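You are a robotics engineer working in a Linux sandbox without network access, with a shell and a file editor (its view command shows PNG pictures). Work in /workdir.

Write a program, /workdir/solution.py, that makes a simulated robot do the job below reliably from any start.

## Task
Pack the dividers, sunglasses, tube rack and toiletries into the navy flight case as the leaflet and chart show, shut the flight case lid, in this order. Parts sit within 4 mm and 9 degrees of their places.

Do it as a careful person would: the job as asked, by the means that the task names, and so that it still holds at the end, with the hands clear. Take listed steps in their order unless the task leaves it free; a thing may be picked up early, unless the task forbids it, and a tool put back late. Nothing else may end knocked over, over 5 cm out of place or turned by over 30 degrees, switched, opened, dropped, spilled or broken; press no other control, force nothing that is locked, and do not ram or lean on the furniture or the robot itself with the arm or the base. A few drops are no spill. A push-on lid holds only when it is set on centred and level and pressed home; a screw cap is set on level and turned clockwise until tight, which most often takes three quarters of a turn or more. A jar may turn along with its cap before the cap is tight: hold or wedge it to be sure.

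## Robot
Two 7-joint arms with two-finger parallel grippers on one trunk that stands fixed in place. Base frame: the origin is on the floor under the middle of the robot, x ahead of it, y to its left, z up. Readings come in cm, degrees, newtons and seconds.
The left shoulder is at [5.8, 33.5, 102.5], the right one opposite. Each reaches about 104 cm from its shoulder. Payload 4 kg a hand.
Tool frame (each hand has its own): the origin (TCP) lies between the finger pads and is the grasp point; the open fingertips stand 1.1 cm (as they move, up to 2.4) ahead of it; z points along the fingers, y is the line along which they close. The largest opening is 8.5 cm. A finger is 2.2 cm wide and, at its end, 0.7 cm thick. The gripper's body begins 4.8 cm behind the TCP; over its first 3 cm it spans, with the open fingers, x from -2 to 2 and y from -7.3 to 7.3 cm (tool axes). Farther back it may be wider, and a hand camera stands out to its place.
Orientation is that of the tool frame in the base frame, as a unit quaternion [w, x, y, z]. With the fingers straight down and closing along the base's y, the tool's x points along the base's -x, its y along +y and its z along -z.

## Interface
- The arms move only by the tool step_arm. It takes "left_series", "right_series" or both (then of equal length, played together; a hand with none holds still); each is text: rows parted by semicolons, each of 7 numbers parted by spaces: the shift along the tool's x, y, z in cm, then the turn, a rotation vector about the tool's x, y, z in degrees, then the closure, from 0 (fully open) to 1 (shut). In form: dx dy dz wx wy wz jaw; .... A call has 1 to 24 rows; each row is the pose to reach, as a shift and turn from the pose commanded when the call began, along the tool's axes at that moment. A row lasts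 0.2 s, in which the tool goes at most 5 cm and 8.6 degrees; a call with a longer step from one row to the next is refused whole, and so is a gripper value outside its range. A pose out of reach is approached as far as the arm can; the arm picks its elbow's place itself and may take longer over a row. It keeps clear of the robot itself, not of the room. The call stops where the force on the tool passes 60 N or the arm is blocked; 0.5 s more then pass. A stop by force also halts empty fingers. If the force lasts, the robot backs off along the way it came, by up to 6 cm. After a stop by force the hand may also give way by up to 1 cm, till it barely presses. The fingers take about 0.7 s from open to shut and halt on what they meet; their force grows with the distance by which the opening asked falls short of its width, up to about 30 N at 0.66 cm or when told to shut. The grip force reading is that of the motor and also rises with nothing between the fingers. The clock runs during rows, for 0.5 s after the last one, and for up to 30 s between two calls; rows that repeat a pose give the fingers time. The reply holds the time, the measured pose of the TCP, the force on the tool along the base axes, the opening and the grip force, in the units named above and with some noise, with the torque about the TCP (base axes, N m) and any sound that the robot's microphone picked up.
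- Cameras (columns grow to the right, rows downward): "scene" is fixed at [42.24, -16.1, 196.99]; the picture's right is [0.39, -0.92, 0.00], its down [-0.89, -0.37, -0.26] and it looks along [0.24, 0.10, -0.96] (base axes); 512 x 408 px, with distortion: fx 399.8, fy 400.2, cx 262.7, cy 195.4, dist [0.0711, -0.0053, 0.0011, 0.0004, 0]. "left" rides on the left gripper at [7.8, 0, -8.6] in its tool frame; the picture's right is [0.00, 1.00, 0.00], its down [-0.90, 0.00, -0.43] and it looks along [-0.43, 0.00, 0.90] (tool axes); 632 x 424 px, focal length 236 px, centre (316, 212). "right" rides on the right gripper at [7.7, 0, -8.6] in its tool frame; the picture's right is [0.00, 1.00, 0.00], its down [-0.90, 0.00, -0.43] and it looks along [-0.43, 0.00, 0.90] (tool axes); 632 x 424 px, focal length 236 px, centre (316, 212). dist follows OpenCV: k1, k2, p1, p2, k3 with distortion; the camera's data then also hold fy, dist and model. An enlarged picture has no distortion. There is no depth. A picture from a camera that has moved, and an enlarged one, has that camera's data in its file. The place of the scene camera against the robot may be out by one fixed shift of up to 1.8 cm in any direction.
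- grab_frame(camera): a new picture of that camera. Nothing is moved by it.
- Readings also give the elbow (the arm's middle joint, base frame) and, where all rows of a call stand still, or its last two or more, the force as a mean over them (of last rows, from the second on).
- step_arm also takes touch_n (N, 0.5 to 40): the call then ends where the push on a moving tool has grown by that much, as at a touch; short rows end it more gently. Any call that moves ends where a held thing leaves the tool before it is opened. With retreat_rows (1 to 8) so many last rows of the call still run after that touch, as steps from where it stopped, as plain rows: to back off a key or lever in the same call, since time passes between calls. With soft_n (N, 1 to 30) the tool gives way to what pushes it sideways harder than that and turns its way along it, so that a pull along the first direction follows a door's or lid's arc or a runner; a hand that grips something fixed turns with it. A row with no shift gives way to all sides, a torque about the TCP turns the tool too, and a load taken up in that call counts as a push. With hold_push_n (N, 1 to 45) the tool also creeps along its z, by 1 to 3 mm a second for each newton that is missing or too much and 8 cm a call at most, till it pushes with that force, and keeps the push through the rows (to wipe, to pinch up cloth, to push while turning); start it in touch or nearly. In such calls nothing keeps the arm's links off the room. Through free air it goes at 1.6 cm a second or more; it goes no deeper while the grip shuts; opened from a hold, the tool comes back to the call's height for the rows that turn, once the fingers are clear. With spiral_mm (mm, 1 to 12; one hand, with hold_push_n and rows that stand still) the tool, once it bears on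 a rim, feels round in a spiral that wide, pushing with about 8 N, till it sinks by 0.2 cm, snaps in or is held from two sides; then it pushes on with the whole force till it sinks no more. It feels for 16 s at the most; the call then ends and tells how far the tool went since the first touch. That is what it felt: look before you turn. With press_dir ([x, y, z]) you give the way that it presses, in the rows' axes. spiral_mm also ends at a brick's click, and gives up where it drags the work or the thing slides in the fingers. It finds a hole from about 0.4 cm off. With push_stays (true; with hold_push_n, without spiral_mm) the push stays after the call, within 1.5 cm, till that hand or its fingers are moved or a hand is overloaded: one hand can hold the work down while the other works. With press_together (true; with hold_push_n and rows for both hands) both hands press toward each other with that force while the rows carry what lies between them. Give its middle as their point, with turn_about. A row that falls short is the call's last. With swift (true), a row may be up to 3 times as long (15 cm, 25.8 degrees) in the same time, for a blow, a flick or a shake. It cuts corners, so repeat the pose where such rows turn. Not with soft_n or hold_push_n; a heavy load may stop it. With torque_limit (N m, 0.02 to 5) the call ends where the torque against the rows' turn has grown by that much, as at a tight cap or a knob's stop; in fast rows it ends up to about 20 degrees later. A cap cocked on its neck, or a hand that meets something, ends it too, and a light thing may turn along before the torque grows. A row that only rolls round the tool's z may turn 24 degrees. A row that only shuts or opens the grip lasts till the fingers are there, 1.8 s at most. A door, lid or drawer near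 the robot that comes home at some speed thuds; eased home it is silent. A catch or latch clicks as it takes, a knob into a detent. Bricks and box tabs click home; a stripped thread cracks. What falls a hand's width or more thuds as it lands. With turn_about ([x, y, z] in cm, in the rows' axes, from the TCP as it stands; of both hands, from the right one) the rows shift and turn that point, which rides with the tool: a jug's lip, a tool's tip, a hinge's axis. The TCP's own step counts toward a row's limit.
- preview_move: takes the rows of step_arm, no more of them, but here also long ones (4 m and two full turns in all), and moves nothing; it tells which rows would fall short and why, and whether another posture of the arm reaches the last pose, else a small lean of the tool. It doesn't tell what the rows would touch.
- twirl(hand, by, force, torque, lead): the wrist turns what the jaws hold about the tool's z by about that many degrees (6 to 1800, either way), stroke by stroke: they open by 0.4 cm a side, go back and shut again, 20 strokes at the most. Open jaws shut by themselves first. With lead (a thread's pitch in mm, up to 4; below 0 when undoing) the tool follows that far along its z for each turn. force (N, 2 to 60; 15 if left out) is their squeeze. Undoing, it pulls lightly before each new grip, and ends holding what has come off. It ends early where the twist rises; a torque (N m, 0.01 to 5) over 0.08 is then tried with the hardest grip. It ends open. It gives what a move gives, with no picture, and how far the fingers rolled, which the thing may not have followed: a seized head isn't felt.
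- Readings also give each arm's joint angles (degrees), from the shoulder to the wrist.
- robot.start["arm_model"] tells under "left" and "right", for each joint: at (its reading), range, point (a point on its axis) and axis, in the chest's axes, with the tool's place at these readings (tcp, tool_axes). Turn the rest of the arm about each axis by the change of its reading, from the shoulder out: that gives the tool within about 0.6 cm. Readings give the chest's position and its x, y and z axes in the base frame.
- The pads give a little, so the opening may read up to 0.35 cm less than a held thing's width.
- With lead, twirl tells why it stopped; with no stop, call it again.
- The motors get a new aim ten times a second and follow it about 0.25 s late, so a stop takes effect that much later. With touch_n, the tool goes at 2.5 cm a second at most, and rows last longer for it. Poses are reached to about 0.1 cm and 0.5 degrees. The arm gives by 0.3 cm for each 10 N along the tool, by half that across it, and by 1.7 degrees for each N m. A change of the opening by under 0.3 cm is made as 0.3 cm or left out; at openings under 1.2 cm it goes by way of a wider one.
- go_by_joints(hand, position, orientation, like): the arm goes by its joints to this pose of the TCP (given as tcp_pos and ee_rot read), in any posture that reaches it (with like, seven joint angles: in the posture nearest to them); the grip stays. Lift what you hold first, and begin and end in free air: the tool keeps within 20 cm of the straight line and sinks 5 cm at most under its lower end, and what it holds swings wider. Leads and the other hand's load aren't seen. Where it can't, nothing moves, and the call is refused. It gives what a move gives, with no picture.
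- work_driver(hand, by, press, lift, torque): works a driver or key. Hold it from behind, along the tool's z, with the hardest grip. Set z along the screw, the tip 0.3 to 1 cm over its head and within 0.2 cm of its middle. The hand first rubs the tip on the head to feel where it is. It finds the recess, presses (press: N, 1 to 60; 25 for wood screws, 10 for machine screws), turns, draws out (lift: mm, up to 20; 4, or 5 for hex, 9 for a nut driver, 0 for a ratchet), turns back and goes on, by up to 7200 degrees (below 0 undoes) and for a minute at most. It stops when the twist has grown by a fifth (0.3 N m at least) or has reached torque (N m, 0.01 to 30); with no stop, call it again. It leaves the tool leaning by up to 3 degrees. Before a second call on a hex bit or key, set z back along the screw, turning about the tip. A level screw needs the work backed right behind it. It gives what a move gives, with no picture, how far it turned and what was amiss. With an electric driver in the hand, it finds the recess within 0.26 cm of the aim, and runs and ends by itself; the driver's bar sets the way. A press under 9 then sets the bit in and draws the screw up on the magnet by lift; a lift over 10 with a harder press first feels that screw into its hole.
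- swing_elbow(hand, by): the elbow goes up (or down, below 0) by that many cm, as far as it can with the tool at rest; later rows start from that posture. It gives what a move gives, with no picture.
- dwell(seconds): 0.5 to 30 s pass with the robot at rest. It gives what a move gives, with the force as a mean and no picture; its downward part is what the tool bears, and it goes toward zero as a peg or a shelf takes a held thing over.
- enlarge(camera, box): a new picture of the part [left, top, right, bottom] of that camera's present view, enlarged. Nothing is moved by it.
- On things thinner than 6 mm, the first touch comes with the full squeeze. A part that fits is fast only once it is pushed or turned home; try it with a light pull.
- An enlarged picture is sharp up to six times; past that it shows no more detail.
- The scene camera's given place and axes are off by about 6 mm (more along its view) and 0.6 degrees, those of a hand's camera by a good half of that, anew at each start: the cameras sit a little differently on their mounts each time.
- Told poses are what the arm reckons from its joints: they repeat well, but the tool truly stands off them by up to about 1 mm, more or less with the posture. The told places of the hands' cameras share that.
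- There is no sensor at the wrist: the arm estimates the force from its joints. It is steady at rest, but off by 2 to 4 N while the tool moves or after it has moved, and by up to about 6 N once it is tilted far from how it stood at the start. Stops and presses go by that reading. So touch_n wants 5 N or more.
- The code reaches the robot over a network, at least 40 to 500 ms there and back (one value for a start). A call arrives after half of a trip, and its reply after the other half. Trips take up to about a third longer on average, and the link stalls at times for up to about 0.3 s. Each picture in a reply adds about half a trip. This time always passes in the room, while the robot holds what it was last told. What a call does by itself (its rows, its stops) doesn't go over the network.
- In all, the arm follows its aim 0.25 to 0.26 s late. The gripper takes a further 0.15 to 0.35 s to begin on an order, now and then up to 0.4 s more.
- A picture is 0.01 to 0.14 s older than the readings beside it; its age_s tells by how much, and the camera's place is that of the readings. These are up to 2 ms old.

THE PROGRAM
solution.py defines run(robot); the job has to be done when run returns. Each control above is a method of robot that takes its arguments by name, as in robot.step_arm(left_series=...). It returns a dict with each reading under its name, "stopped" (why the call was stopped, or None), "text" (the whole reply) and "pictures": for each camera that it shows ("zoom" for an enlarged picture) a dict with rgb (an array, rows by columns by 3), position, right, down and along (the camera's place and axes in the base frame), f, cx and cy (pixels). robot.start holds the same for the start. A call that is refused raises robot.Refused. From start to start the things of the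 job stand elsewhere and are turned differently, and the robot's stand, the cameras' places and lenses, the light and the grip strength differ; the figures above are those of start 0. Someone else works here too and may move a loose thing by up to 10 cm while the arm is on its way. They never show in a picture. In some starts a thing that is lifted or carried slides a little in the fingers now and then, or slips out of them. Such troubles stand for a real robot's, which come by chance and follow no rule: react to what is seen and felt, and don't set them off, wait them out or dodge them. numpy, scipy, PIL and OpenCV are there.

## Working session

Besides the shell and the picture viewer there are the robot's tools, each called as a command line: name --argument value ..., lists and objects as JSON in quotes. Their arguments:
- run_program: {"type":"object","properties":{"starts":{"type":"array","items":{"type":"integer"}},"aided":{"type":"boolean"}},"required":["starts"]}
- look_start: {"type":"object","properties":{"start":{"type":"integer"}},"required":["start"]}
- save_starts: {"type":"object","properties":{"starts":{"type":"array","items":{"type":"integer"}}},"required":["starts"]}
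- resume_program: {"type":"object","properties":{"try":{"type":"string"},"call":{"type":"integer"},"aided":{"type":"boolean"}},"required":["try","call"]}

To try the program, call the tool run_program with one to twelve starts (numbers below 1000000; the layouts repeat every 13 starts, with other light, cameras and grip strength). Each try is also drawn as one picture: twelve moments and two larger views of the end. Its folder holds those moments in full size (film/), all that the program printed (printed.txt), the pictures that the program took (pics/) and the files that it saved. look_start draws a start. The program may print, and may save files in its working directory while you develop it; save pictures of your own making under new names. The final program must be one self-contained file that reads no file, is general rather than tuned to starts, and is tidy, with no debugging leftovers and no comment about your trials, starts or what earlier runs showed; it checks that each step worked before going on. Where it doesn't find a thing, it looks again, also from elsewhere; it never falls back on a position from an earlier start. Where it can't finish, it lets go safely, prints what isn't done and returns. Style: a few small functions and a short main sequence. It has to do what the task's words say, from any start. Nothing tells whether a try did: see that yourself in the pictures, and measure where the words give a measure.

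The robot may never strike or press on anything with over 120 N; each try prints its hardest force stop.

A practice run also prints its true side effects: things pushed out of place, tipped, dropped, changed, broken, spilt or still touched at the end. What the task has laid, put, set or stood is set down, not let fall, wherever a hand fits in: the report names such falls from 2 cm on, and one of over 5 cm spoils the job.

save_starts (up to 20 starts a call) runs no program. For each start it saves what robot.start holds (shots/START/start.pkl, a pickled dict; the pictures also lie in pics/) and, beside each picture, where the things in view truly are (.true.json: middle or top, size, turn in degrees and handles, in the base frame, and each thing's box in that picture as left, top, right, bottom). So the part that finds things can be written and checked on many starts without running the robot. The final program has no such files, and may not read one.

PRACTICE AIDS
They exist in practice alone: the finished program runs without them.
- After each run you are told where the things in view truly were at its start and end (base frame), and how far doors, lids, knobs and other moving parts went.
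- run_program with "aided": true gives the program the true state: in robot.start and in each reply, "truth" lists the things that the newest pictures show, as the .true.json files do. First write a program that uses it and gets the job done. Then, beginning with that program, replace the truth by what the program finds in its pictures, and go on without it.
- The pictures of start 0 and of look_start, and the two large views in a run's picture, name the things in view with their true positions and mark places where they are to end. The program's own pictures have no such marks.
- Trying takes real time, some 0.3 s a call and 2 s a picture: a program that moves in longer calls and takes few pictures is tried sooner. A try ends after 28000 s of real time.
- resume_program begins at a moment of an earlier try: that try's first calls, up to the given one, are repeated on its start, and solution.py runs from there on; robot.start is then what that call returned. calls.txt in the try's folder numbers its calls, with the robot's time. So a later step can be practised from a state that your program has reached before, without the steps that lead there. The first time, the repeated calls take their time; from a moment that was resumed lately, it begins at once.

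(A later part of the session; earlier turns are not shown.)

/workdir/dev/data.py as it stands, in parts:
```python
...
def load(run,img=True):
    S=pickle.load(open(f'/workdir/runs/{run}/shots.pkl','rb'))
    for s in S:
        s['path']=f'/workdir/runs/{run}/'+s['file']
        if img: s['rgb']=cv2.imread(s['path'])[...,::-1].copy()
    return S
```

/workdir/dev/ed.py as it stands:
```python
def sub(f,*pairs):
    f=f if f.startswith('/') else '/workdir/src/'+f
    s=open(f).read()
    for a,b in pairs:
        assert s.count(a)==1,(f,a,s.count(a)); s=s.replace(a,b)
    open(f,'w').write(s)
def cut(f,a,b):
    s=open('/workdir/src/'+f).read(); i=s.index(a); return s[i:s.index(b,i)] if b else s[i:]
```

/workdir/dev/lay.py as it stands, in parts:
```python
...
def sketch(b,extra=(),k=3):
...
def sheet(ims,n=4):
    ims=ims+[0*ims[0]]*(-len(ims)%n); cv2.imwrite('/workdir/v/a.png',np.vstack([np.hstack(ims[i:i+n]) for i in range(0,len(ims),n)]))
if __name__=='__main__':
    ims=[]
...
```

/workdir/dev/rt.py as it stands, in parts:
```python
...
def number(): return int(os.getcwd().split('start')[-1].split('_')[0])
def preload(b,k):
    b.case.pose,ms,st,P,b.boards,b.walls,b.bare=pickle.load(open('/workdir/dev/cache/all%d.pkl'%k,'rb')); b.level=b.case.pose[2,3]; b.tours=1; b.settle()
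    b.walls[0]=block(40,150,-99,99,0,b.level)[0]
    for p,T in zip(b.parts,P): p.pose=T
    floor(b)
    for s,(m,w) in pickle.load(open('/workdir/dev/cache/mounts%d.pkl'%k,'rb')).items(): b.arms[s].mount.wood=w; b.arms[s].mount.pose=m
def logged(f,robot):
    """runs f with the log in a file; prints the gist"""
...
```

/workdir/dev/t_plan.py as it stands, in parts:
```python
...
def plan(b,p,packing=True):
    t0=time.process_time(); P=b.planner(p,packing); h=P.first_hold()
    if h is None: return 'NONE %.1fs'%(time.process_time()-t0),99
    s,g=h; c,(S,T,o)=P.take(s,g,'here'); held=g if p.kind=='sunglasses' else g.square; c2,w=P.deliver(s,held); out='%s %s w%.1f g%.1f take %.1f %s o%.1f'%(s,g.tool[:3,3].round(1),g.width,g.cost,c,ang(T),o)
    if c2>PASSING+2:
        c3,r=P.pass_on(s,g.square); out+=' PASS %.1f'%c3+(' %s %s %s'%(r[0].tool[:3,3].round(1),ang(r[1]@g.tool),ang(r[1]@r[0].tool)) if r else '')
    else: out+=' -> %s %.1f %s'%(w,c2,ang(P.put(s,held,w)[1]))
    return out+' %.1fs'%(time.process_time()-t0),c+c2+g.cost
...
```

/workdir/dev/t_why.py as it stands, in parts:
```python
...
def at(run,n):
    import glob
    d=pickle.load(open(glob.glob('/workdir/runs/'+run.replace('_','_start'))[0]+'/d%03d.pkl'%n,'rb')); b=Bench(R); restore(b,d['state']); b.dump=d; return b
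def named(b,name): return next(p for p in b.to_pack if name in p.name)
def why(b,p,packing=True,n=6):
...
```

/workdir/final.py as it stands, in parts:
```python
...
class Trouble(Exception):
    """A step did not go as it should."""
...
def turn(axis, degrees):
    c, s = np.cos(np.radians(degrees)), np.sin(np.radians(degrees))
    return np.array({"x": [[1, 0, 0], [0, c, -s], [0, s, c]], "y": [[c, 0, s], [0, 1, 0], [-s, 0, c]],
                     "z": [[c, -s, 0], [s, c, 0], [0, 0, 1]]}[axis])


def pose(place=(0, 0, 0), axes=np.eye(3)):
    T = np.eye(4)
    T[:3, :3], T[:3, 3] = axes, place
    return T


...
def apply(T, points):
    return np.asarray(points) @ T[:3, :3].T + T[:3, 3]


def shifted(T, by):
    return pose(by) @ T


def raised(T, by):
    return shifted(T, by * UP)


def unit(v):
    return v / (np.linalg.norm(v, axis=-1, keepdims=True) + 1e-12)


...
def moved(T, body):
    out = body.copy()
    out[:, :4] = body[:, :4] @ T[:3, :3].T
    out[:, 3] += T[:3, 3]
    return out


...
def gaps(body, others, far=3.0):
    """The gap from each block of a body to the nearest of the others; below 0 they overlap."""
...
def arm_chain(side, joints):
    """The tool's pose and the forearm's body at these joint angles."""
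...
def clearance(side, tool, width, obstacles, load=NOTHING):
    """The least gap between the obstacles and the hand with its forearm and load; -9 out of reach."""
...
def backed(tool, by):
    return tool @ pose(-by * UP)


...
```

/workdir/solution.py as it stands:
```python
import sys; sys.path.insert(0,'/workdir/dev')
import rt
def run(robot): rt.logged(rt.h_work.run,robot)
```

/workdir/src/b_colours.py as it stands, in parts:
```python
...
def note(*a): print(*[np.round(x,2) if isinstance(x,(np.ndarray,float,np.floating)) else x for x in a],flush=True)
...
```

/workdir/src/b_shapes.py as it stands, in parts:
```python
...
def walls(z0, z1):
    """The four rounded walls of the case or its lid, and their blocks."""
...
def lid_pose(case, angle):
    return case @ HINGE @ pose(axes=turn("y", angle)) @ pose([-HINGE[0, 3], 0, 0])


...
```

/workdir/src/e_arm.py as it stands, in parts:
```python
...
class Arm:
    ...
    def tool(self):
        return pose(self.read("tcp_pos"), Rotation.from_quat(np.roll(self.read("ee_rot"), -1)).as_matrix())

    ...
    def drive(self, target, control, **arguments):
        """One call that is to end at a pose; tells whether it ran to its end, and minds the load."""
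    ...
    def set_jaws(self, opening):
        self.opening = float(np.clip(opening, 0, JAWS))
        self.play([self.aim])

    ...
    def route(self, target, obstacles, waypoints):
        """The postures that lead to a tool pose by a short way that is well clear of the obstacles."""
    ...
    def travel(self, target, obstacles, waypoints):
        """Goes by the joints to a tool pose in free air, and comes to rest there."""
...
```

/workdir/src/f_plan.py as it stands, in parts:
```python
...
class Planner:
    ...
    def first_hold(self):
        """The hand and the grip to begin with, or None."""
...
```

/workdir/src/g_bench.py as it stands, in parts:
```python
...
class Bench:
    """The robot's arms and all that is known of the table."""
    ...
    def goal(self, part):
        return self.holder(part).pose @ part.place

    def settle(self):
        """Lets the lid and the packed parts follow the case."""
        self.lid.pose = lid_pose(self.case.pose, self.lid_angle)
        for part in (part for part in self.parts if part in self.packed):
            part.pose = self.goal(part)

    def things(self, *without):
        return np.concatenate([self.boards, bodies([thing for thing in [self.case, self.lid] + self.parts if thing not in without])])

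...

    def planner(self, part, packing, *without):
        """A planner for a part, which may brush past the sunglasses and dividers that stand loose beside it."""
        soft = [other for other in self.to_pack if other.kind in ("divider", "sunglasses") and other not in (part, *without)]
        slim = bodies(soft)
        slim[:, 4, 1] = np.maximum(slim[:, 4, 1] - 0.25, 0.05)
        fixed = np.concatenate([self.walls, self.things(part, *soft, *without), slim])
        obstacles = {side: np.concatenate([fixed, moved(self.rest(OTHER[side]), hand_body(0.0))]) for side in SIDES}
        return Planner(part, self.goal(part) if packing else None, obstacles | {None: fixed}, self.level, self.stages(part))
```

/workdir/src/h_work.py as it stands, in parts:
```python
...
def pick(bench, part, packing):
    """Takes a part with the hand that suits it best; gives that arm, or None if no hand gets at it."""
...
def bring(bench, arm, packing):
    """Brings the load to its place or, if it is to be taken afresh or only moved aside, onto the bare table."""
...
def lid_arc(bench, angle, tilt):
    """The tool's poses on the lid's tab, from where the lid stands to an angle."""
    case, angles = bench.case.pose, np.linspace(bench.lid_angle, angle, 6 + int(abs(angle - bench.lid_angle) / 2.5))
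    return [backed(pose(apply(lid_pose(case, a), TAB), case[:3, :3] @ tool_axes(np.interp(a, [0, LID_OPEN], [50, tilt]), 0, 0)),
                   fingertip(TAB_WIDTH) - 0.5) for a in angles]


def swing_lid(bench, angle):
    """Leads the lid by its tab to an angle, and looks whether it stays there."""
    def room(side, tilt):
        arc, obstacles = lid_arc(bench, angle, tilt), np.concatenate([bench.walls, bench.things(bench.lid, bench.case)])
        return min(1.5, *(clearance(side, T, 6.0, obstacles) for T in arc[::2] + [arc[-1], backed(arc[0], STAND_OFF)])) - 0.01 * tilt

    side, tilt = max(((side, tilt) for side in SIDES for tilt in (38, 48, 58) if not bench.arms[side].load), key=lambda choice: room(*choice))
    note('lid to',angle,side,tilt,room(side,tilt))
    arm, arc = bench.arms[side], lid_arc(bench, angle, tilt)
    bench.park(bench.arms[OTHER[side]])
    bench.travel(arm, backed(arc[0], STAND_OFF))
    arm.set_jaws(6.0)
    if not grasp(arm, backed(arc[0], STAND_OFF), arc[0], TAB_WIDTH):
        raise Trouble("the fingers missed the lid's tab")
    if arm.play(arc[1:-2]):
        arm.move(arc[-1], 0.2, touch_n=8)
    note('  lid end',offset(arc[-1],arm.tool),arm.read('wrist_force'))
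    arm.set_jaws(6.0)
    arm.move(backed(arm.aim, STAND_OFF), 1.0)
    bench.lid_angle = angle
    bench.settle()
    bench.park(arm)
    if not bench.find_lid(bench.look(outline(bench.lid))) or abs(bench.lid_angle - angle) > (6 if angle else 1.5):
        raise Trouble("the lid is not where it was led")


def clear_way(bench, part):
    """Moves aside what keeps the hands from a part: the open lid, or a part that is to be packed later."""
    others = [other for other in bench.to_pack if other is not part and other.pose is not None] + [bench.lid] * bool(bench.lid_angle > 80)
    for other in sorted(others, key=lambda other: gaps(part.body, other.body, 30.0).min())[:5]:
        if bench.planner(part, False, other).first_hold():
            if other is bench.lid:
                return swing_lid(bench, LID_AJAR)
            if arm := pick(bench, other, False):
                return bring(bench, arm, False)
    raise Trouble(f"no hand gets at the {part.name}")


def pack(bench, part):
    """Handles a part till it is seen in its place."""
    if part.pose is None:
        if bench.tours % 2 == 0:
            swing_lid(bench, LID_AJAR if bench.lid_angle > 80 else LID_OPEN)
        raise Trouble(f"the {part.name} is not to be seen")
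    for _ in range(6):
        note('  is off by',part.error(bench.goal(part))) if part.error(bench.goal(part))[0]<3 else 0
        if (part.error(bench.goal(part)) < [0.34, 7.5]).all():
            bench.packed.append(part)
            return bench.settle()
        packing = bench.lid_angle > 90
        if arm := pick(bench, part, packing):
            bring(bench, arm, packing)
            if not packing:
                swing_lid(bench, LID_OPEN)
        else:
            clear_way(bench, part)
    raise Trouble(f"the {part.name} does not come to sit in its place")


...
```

```bash
cd /workdir/dev; export OMP_NUM_THREADS=1 OPENBLAS_NUM_THREADS=1; cat > e1.py <<'E'
from ed import *
sub('g_bench.py',
('''    def planner(self, part, packing, *without):
        """A planner for a part, which may brush past the sunglasses and dividers that stand loose beside it."""
        soft = [other for other in self.to_pack if other.kind in ("divider", "sunglasses") and other not in (part, *without)]
''','''    def planner(self, part, packing, lid_angle=None, without=None):
        """A planner for a part, which may brush past the sunglasses and dividers that stand loose beside it.

        It may suppose that the lid stands at another angle, or that another part is gone.
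        """
        soft = [other for other in self.to_pack if other.kind in ("divider", "sunglasses") and other not in (part, without)]
        lid = self.lid.body if lid_angle is None else moved(lid_pose(self.case.pose, lid_angle), self.lid.shape.body)
'''),
('self.things(part, *soft, *without), slim])','self.things(part, self.lid, without, *soft), lid, slim])'))
sub('h_work.py',
(cut('h_work.py','def clear_way(','def pack('),'''def clear_way(bench, part):
    """Moves aside what keeps the hands from a part: the lid, or a part that is to be packed later."""
    others = [other for other in bench.to_pack if other is not part and other.pose is not None]
    nearest = sorted(others, key=lambda other: gaps(part.body, other.body, 30.0).min())[:4]
    for angle, other in itertools.product((LID_OPEN, LID_AJAR, 0), [None] + nearest):
        if bench.planner(part, False, angle, other).first_hold():
            if abs(angle - bench.lid_angle) > 10:
                return swing_lid(bench, angle)
            if arm := other and pick(bench, other, False):
                return bring(bench, arm, False)
    raise Trouble(f"no hand gets at the {part.name}")


'''),
('''        packing = bench.lid_angle > 90
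        if arm := pick(bench, part, packing):
            bring(bench, arm, packing)
            if not packing:
                swing_lid(bench, LID_OPEN)
''','''        if arm := pick(bench, part, bench.lid_angle > 90):
            if bench.lid_angle < 90:
                swing_lid(bench, LID_OPEN)
            bring(bench, arm, True)
'''))
E
python e1.py; cat > t_rand.py <<'E'
"""t_rand.py mode seed count : random poses; prints those without a plan"""
from lay import *
def rests(p,rng):
    """a random stable pose on z=0"""
    h=ConvexHull(p.shape.corners); com=p.shape.centre*[1,1,.85 if p.kind=='tube' else 1]
    d=unit(rng.normal(size=3)); C=p.shape.corners-com
    from scipy.optimize import minimize
    for s in (.3,.15,.06,.02,.006):
        for _ in range(150):
            e=unit(d+s*rng.normal(size=3)*.5)
            if (C@e).max()<(C@d).max(): d=e
    Rm=Rotation.align_vectors([[0,0,-1]],[d])[0].as_matrix(); T=pose(axes=turn('z',rng.uniform(0,360))@Rm)@pose(-p.shape.centre)
    return raised(T,-apply(T,p.shape.corners)[:,2].min())
def case(mode,seed):
    rng=np.random.default_rng(seed); k=rng.integers(13); b=Bench(R); preload(b,k); i=rng.choice([0,1,2,3,4,5,6,6]+list(range(7,18))); p=b.parts[i]
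    b.packed=b.parts[:i]; b.settle(); start=apply(p.pose,p.shape.centre); goal=apply(b.goal(p),p.shape.centre)
    for _ in range(3000):
        if mode=='far':
            T=pose(axes=turn('z',rng.uniform(0,360))) if p.kind!='sunglasses' or rng.random()<.6 else rests(p,rng)
            xy=np.r_[rng.uniform(84,96),rng.uniform(-40,40)]
        elif mode=='stand':
            T=pose(axes=turn('z',rng.uniform(0,360))); xy=start[:2]+rng.normal(size=2)*7
        else:
            T=rests(p,rng); xy=(start+(goal-start)*rng.uniform(0,1))[:2]+rng.normal(size=2)*6
        T=shifted(T,[*xy,b.level]); c=apply(T,p.shape.corners)
        if c[:,0].min()<48 or abs(c[:,1]).max()>60 or xy[0]>96: continue
        if gaps(moved(T,p.shape.body),b.walls[2:]).min()<0: T=raised(T,.55 if mode!='fall' else 1.5)
        if gaps(moved(T,p.shape.body),b.things(p)).min()>(.3 if mode=='fall' else 1.2): break
    p.pose=T; return b,p,k
def decide(b,p):
    out,c=plan(b,p)
    if c!=99: return 'ok',out
    others=[o for o in b.to_pack if o is not p]; near=sorted(others,key=lambda o:gaps(p.body,o.body,30.).min())[:4]
    for a,o in itertools.product((LID_OPEN,LID_AJAR,0),[None]+near):
        if b.planner(p,False,a,o).first_hold() and (o is None and a!=LID_OPEN or o and b.planner(o,False,a).first_hold()): return 'lid%d%s'%(a,'+other' if o else ''),''
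    return 'FAIL',''
if __name__=='__main__':
    import collections; S=collections.Counter(); ims=[]; mode=sys.argv[1]; t0=time.time()
    for seed in range(int(sys.argv[2]),int(sys.argv[2])+int(sys.argv[3])):
        b,p,k=case(mode,seed); r,out=decide(b,p); S[r]+=1
        if r in('FAIL','lid0','lid0+other') or 'PASS inf' in out:
            print(seed,k,r,p.name,apply(p.pose,p.shape.centre).round(0),p.pose[2,:3].round(1),out[:60],flush=True)
            im=sketch(b,[p]); cv2.putText(im,'%d %s %s'%(seed,r,p.name),(4,16),0,.6,(0,0,0),2); ims.append(im)
    print(dict(S),'%.0fs'%(time.time()-t0))
    if ims: sheet(ims); os.rename('/workdir/v/a.png','/workdir/v/%s.png'%mode)
E
cat > t_x.py <<'E'
from t_rand import *
b=at('020_36',68); print(decide(b,named(b,'foot')))
b=at('020_42',63); b.lid_angle=LID_AJAR; b.settle(); why(b,named(b,'rack'),False,4)
E
python t_x.py; (python t_rand.py fall 0 80 > o1.txt 2>&1 &) ; timeout 500 python t_rand.py stand 0 60; sleep 1; cat o1.txt
```

```text
('ok', 'right [0.4 1.5 0. ] w2.4 g3.3 take 2.3 t38 h14 r-156 o4.7 PASS 1.4 [0.7 0.  8.5] t76 h49 r-85 t63 h-91 r171 0.2s')
tube rack [94.68 -3.16 75.77] x [-0.77  0.64 -0.  ] y [-0.64 -0.77 -0.01] z [-0.01 -0.    1.  ] case [68.62 -0.08 73.7 ] lid 54 stages [[64.0, 52.0], [72.0, 51.0], [76.0, -52.0], [84.0, -51.0], [98.0, 0.0]]
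 reachable 46 posture 41 clear 1
   right [-0.   -1.12  4.18] 4.0 2.0 t55 h50 r50 c 0.24 lift True off -0.9 own 0.45 (-0.92, 'lid') take 4.3 goal inf stage 1.2
   right [-0.17 -0.95  4.36] 4.0 2.7 t45 h40 r40 c -0.20 lift True off -0.3 own 0.42 (-0.33, 'lid') take inf goal inf stage 0.8
   right [-0.   -1.24  3.98] 4.0 2.0 t65 h50 r50 c -1.73 lift True off -2.2 own 0.45 (-2.16, 'lid') take inf goal inf stage 1.7
   right [0.   1.24 3.98] 4.0 2.0 t65 h50 r-129 c -1.73 lift True off -2.2 own 0.45 (-2.16, 'lid') take inf goal inf stage inf
 plan right [-0.  -1.1  4.2] w4.0 g2.0 take 4.3 t55 h50 r50 o5.0 -> 8 8.9 t54 h-90 r-90 0.1s
25 6 FAIL white sunglasses [92. 45. 77.] [0. 0. 1.] 
{'ok': 58, 'FAIL': 1, 'lid54': 1} 74s
19 7 FAIL tube rack [ 75. -18.  76.] [ 0.   0.5 -0.9] 
```

```bash
cd /workdir/dev; export OMP_NUM_THREADS=1 OPENBLAS_NUM_THREADS=1; timeout 560 python t_rand.py far 0 80; cat o1.txt
```

```text
12 7 lid0 green sunglasses [91. 14. 76.] [0. 0. 1.] 
25 6 FAIL white sunglasses [95. 11. 75.] [ 0. -1. -0.] 
26 11 lid0 night cream [91. 11. 78.] [0. 0. 1.] 
30 1 lid0 green sunglasses [94. 17. 75.] [-0. -1. -0.] 
31 7 lid0 earplug pot [92. -2. 75.] [0. 0. 1.] 
32 11 lid0 white sunglasses [91.  9. 76.] [0. 0. 1.] 
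34 0 lid0 divider [89.  3. 75.] [0. 0. 1.] 
48 1 lid0 tube rack [90. 16. 76.] [0. 0. 1.] 
61 5 lid0 tube rack [91.  6. 76.] [0. 0. 1.] 
75 8 lid0 green sunglasses [90.  5. 76.] [0. 0. 1.] 
78 9 lid0 tube rack [91. 14. 76.] [0. 0. 1.] 
{'ok': 58, 'lid54': 11, 'lid0': 10, 'FAIL': 1} 186s
19 7 FAIL tube rack [ 75. -18.  76.] [ 0.   0.5 -0.9] 
24 4 FAIL tube rack [ 75. -11.  76.] [-0.   0.5 -0.9] 
32 11 FAIL white sunglasses [87. 38. 75.] [-0. -1. -0.] 
33 11 FAIL sun cream [81.  6. 75.] [-0.1 -1.  -0.1] 
34 0 FAIL divider [66. 21. 74.] [-0. -1.  0.] 
```

```bash
cd /workdir/dev; export OMP_NUM_THREADS=1 OPENBLAS_NUM_THREADS=1; sleep 200; cat o1.txt; ps aux | grep t_rand | head -3 | cut -c1-150; cat > t_x.py <<'E'
from t_rand import *
for m,s in (('stand',25),('far',25),('fall',19),('fall',32),('fall',33),('fall',34)):
    b,p,k=case(m,s); why(b,p,False,2)
E
timeout 300 python t_x.py | cut -c1-220
```

```text
19 7 FAIL tube rack [ 75. -18.  76.] [ 0.   0.5 -0.9] 
24 4 FAIL tube rack [ 75. -11.  76.] [-0.   0.5 -0.9] 
32 11 FAIL white sunglasses [87. 38. 75.] [-0. -1. -0.] 
33 11 FAIL sun cream [81.  6. 75.] [-0.1 -1.  -0.1] 
34 0 FAIL divider [66. 21. 74.] [-0. -1.  0.] 
49 0 FAIL tube rack [ 82. -17.  76.] [ 0.  -0.5 -0.9] 
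50 10 lid0 lip balm [ 91. -12.  75.] [ 1.  -0.3 -0. ] 
52 12 FAIL face wash [ 85. -17.  75.] [ 0.1  1.  -0.2] 
{'ok': 70, 'lid54': 1, 'FAIL': 7, 'lid100+other': 1, 'lid0': 1} 374s
agent     7008  0.0  0.0   4320  2684 ?        S    22:22   0:00 grep t_rand
white sunglasses [91.72 45.35 76.5 ] x [ 0.23 -0.97  0.  ] y [0.97 0.23 0.  ] z [0. 0. 1.] case [67.98  4.96 74.01] lid 100 stages [[57.0, 52.0], [59.0, -48.0], [65.0, 53.0], [74.0, 52.0], [82.0, 53.0]]
 reachable 204 posture 200 clear 0
   left [-3.76 -0.29  2.33] 0.55 0.4 t54 h42 r163 c -0.32 lift True off -0.1 own -1.85 (-0.74, 'yellow sunglasses5') take inf goal inf stage inf
   left [-3.76 -0.29  2.33] 0.55 0.4 t54 h42 r-16 c -0.32 lift True off -0.1 own -1.85 (-0.74, 'yellow sunglasses5') take inf goal inf stage inf
 plan NONE 0.8s
white sunglasses [95.29 11.43 75.03] x [0.68 0.73 0.  ] y [ 0.  0. -1.] z [-0.73  0.68 -0.  ] case [67.98  4.96 74.01] lid 100 stages [[57.0, 52.0], [59.0, -48.0], [65.0, 53.0], [74.0, 52.0], [82.0, 53.0]]
 reachable 126 posture 113 clear 0
   left [ 3.2  -0.65  5.55] 2.05 4.0 t66 h-43 r46 c -1.57 lift True off 0.7 own -0.05 (-1.64, 'table') take inf goal inf stage 0.0
   left [ 3.2  -0.65  5.95] 2.05 4.6 t66 h-43 r46 c -1.57 lift True off 0.7 own -0.05 (-1.64, 'table') take inf goal inf stage 0.0
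 plan NONE 0.6s
tube rack [ 75.06 -18.27  75.76] x [0.01 1.   0.  ] y [ 0.88 -0.01  0.48] z [ 0.48 -0.01 -0.88] case [68.09  4.96 73.87] lid 100 stages [[58.0, -46.0], [66.0, 54.0], [68.0, -17.0], [76.0, -18.0], [77.0, 55.0]]
 reachable 117 posture 101 clear 0
   right [-0.    0.    1.45] 0.72 0.0 t28 h0 r-90 c -0.29 lift True off 2.3 own -2.10 (-0.5, 'table') take inf goal inf stage inf
   right [-0.    0.    1.45] 0.72 0.0 t28 h0 r89 c -0.29 lift True off 2.3 own -2.10 (-0.5, 'table') take inf goal inf stage inf
 plan NONE 0.1s
white sunglasses [86.63 37.74 74.91] x [-0.04  1.   -0.  ] y [ 0. -0. -1.] z [-1.   -0.04 -0.  ] case [68.05  9.96 73.89] lid 100 stages [[54.0, 15.0], [56.0, -30.0], [64.0, 28.0], [64.0, 58.0], [86.0, -44.0]]
 reachable 209 posture 209 clear 0
   left [-4.08 -0.65  1.87] 0.55 0.4 t20 h-32 r-32 c -1.02 lift True off 1.9 own -1.86 (-1.02, 'table') take inf goal inf stage inf
   left [-4.08 -0.65  1.87] 0.55 0.4 t20 h-32 r147 c -1.02 lift True off 1.9 own -1.86 (-1.02, 'table') take inf goal inf stage inf
 plan NONE 0.7s
sun cream [81.14  5.99 74.83] x [-0.98 -0.18 -0.06] y [ 0.03  0.15 -0.99] z [ 0.19 -0.97 -0.14] case [68.05  9.96 73.89] lid 100 stages [[54.0, 12.0], [56.0, -30.0], [74.0, -12.0], [77.0, -20.0], [82.0, -12.0]]
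 reachable 99 posture 92 clear 0
   left [ 0.15 -0.78  4.59] 2.9 2.4 t14 h-41 r-82 c -1.41 lift True off 0.4 own 0.20 (-2.22, 'lid') take inf goal inf stage inf
   left [ 0.29 -0.76  4.59] 2.9 2.9 t19 h-28 r-84 c -1.41 lift True off 0.8 own 0.06 (-2.07, 'lid') take inf goal inf stage inf
 plan NONE 0.1s
divider [65.65 21.21 74.38] x [ 1.   -0.08 -0.  ] y [-0.  0. -1.] z [0.08 1.   0.  ] case [68.04  4.99 73.83] lid 100 stages [[58.0, 55.0], [66.0, 52.0], [74.0, 52.0], [76.0, -48.0], [82.0, 52.0]]
 reachable 2809 posture 2657 clear 0
   left [ 0.   -1.97  1.5 ] 3.0 1.0 t0 h95 r-4 c -0.17 lift True off 2.3 own 0.45 (-0.62, 'case') take inf goal inf stage inf
   left [0.   1.97 1.5 ] 3.0 1.0 t0 h95 r175 c -0.17 lift True off 2.3 own 0.45 (-0.62, 'case') take inf goal inf stage inf
 plan NONE 2.9s
```

```bash
cd /workdir/dev; export OMP_NUM_THREADS=1 OPENBLAS_NUM_THREADS=1; cat > e1.py <<'E'
from ed import *
sub('h_work.py',
(cut('h_work.py','def swing_lid(','    note(\'lid to\''),'''def lid_lead(bench, angle):
    """(room, side, tilt) for the free hand that has the most room to lead the lid to an angle."""
    def room(side, tilt):
        arc, obstacles = lid_arc(bench, angle, tilt), np.concatenate([bench.walls, bench.things(bench.lid, bench.case)])
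        return min(1.5, *(clearance(side, T, 6.0, obstacles) for T in arc[::2] + [arc[-1], backed(arc[0], STAND_OFF)])) - 0.002 * tilt

    return max((room(side, tilt), side, tilt) for side in SIDES for tilt in (38, 48, 58) if not bench.arms[side].load)


def swing_lid(bench, angle):
    """Leads the lid by its tab to an angle, and looks whether it stays there."""
    _, side, tilt = lid_lead(bench, angle)
'''),
("note('lid to',angle,side,tilt,room(side,tilt))","note('lid to',angle,side,tilt,_)"),
('''        if bench.planner(part, False, angle, other).first_hold():
            if abs(angle - bench.lid_angle) > 10:
                return swing_lid(bench, angle)
''','''        swing = abs(angle - bench.lid_angle) > 10
        if not (swing and lid_lead(bench, angle)[0] < 0) and bench.planner(part, False, angle, other).first_hold():
            if swing:
                return swing_lid(bench, angle)
'''))
E
python e1.py; cat > drv_drop.py <<'E'
import sys; sys.path.insert(0,'/workdir/dev')
import rt, numpy as np
from rt import Arm, arm_chain, Rotation
CLEAN=(55,49,51)
def run(robot):
    n=rt.number(); rng=np.random.default_rng(n); todo=set() if n in CLEAN else set(rng.choice(18,2,replace=False).tolist()); travel=Arm.travel
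    def dropping(arm,target,obstacles,waypoints):
        i=rt.B[-1].parts.index(arm.load) if arm.load else -1
        if i in todo:
            todo.discard(i); route=arm.route(target,obstacles,waypoints); u=rng.uniform(0,len(route)-1); k=int(u)
            for q in list(route[1:k+1])+[route[k]+(u-k)*(route[k+1]-route[k])]:
                T=arm_chain(arm.side,q)[0]
                try: arm.drive(T,"go_by_joints",hand=arm.side,position=T[:3,3].tolist(),orientation=np.roll(Rotation.from_matrix(T[:3,:3]).as_quat(),1).tolist(),like=q.tolist())
                except robot.Refused: pass
            print('DROP',arm.load.name,arm.tool[:3,3].round(1)); arm.set_jaws(arm.width+2.5); arm.set_jaws(0)
        travel(arm,target,obstacles,waypoints)
    Arm.travel=dropping
    rt.logged(rt.h_work.run,robot)
E
cat > t_x.py <<'E'
from t_rand import *
for k in range(13):
    b=Bench(R); preload(b,k); b.packed=b.parts[:6]; b.settle(); print(k,[ (round(r,2),s,t) for r,s,t in (lid_lead(b,a) for a in (54,0))],end=' ')
    b.lid_angle=54; b.settle(); o=[]
    for s in SIDES:
        b.arms[s].load=b.parts[6]; r=lid_lead(b,100); o.append((round(r[0],2),*r[1:])); b.arms[s].load=None
    print(o)
for n in (41,43,44,45,46,47,48,50,52): print(n,np.random.default_rng(n).choice(18,2,replace=False),end=' ')
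E
python t_x.py | sed 's/np.float64//g'; cp drv_drop.py ../solution.py
```

```text
0 [(1.42, 'right', 38), (1.42, 'right', 38)] [(1.42, 'right', 38), (1.42, 'left', 38)]
1 [(1.42, 'left', 38), (1.42, 'left', 38)] [(1.4, 'right', 48), (1.42, 'left', 38)]
2 [(1.42, 'left', 38), ((0.04), 'left', 38)] [(1.38, 'right', 58), (1.42, 'left', 38)]
3 [(1.42, 'right', 38), (1.42, 'right', 38)] [(1.42, 'right', 38), (1.42, 'left', 38)]
4 [(1.42, 'left', 38), ((-1.38), 'left', 38)] [(1.4, 'right', 48), (1.42, 'left', 38)]
5 [(1.42, 'right', 38), ((0.64), 'right', 38)] [(1.42, 'right', 38), (1.42, 'left', 38)]
6 [(1.42, 'right', 38), ((0.52), 'right', 38)] [(1.42, 'right', 38), (1.42, 'left', 38)]
7 [(1.42, 'right', 38), (1.42, 'right', 38)] [(1.42, 'right', 38), (1.42, 'left', 38)]
8 [(1.42, 'right', 38), ((0.04), 'right', 38)] [(1.42, 'right', 38), (1.42, 'left', 38)]
9 [(1.42, 'right', 38), (1.42, 'right', 38)] [(1.42, 'right', 38), (1.42, 'left', 38)]
10 [(1.42, 'right', 38), (1.42, 'right', 38)] [(1.42, 'right', 38), (1.42, 'left', 38)]
11 [(1.42, 'left', 38), (1.42, 'left', 38)] [(1.4, 'right', 48), (1.42, 'left', 38)]
12 [(1.42, 'right', 38), (1.42, 'right', 38)] [(1.42, 'right', 38), (1.42, 'left', 38)]
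41 [11 17] 43 [11  8] 44 [11  2] 45 [15 10] 46 [16  8] 47 [ 1 13] 48 [6 2] 50 [13 14] 52 [11 16] 
```

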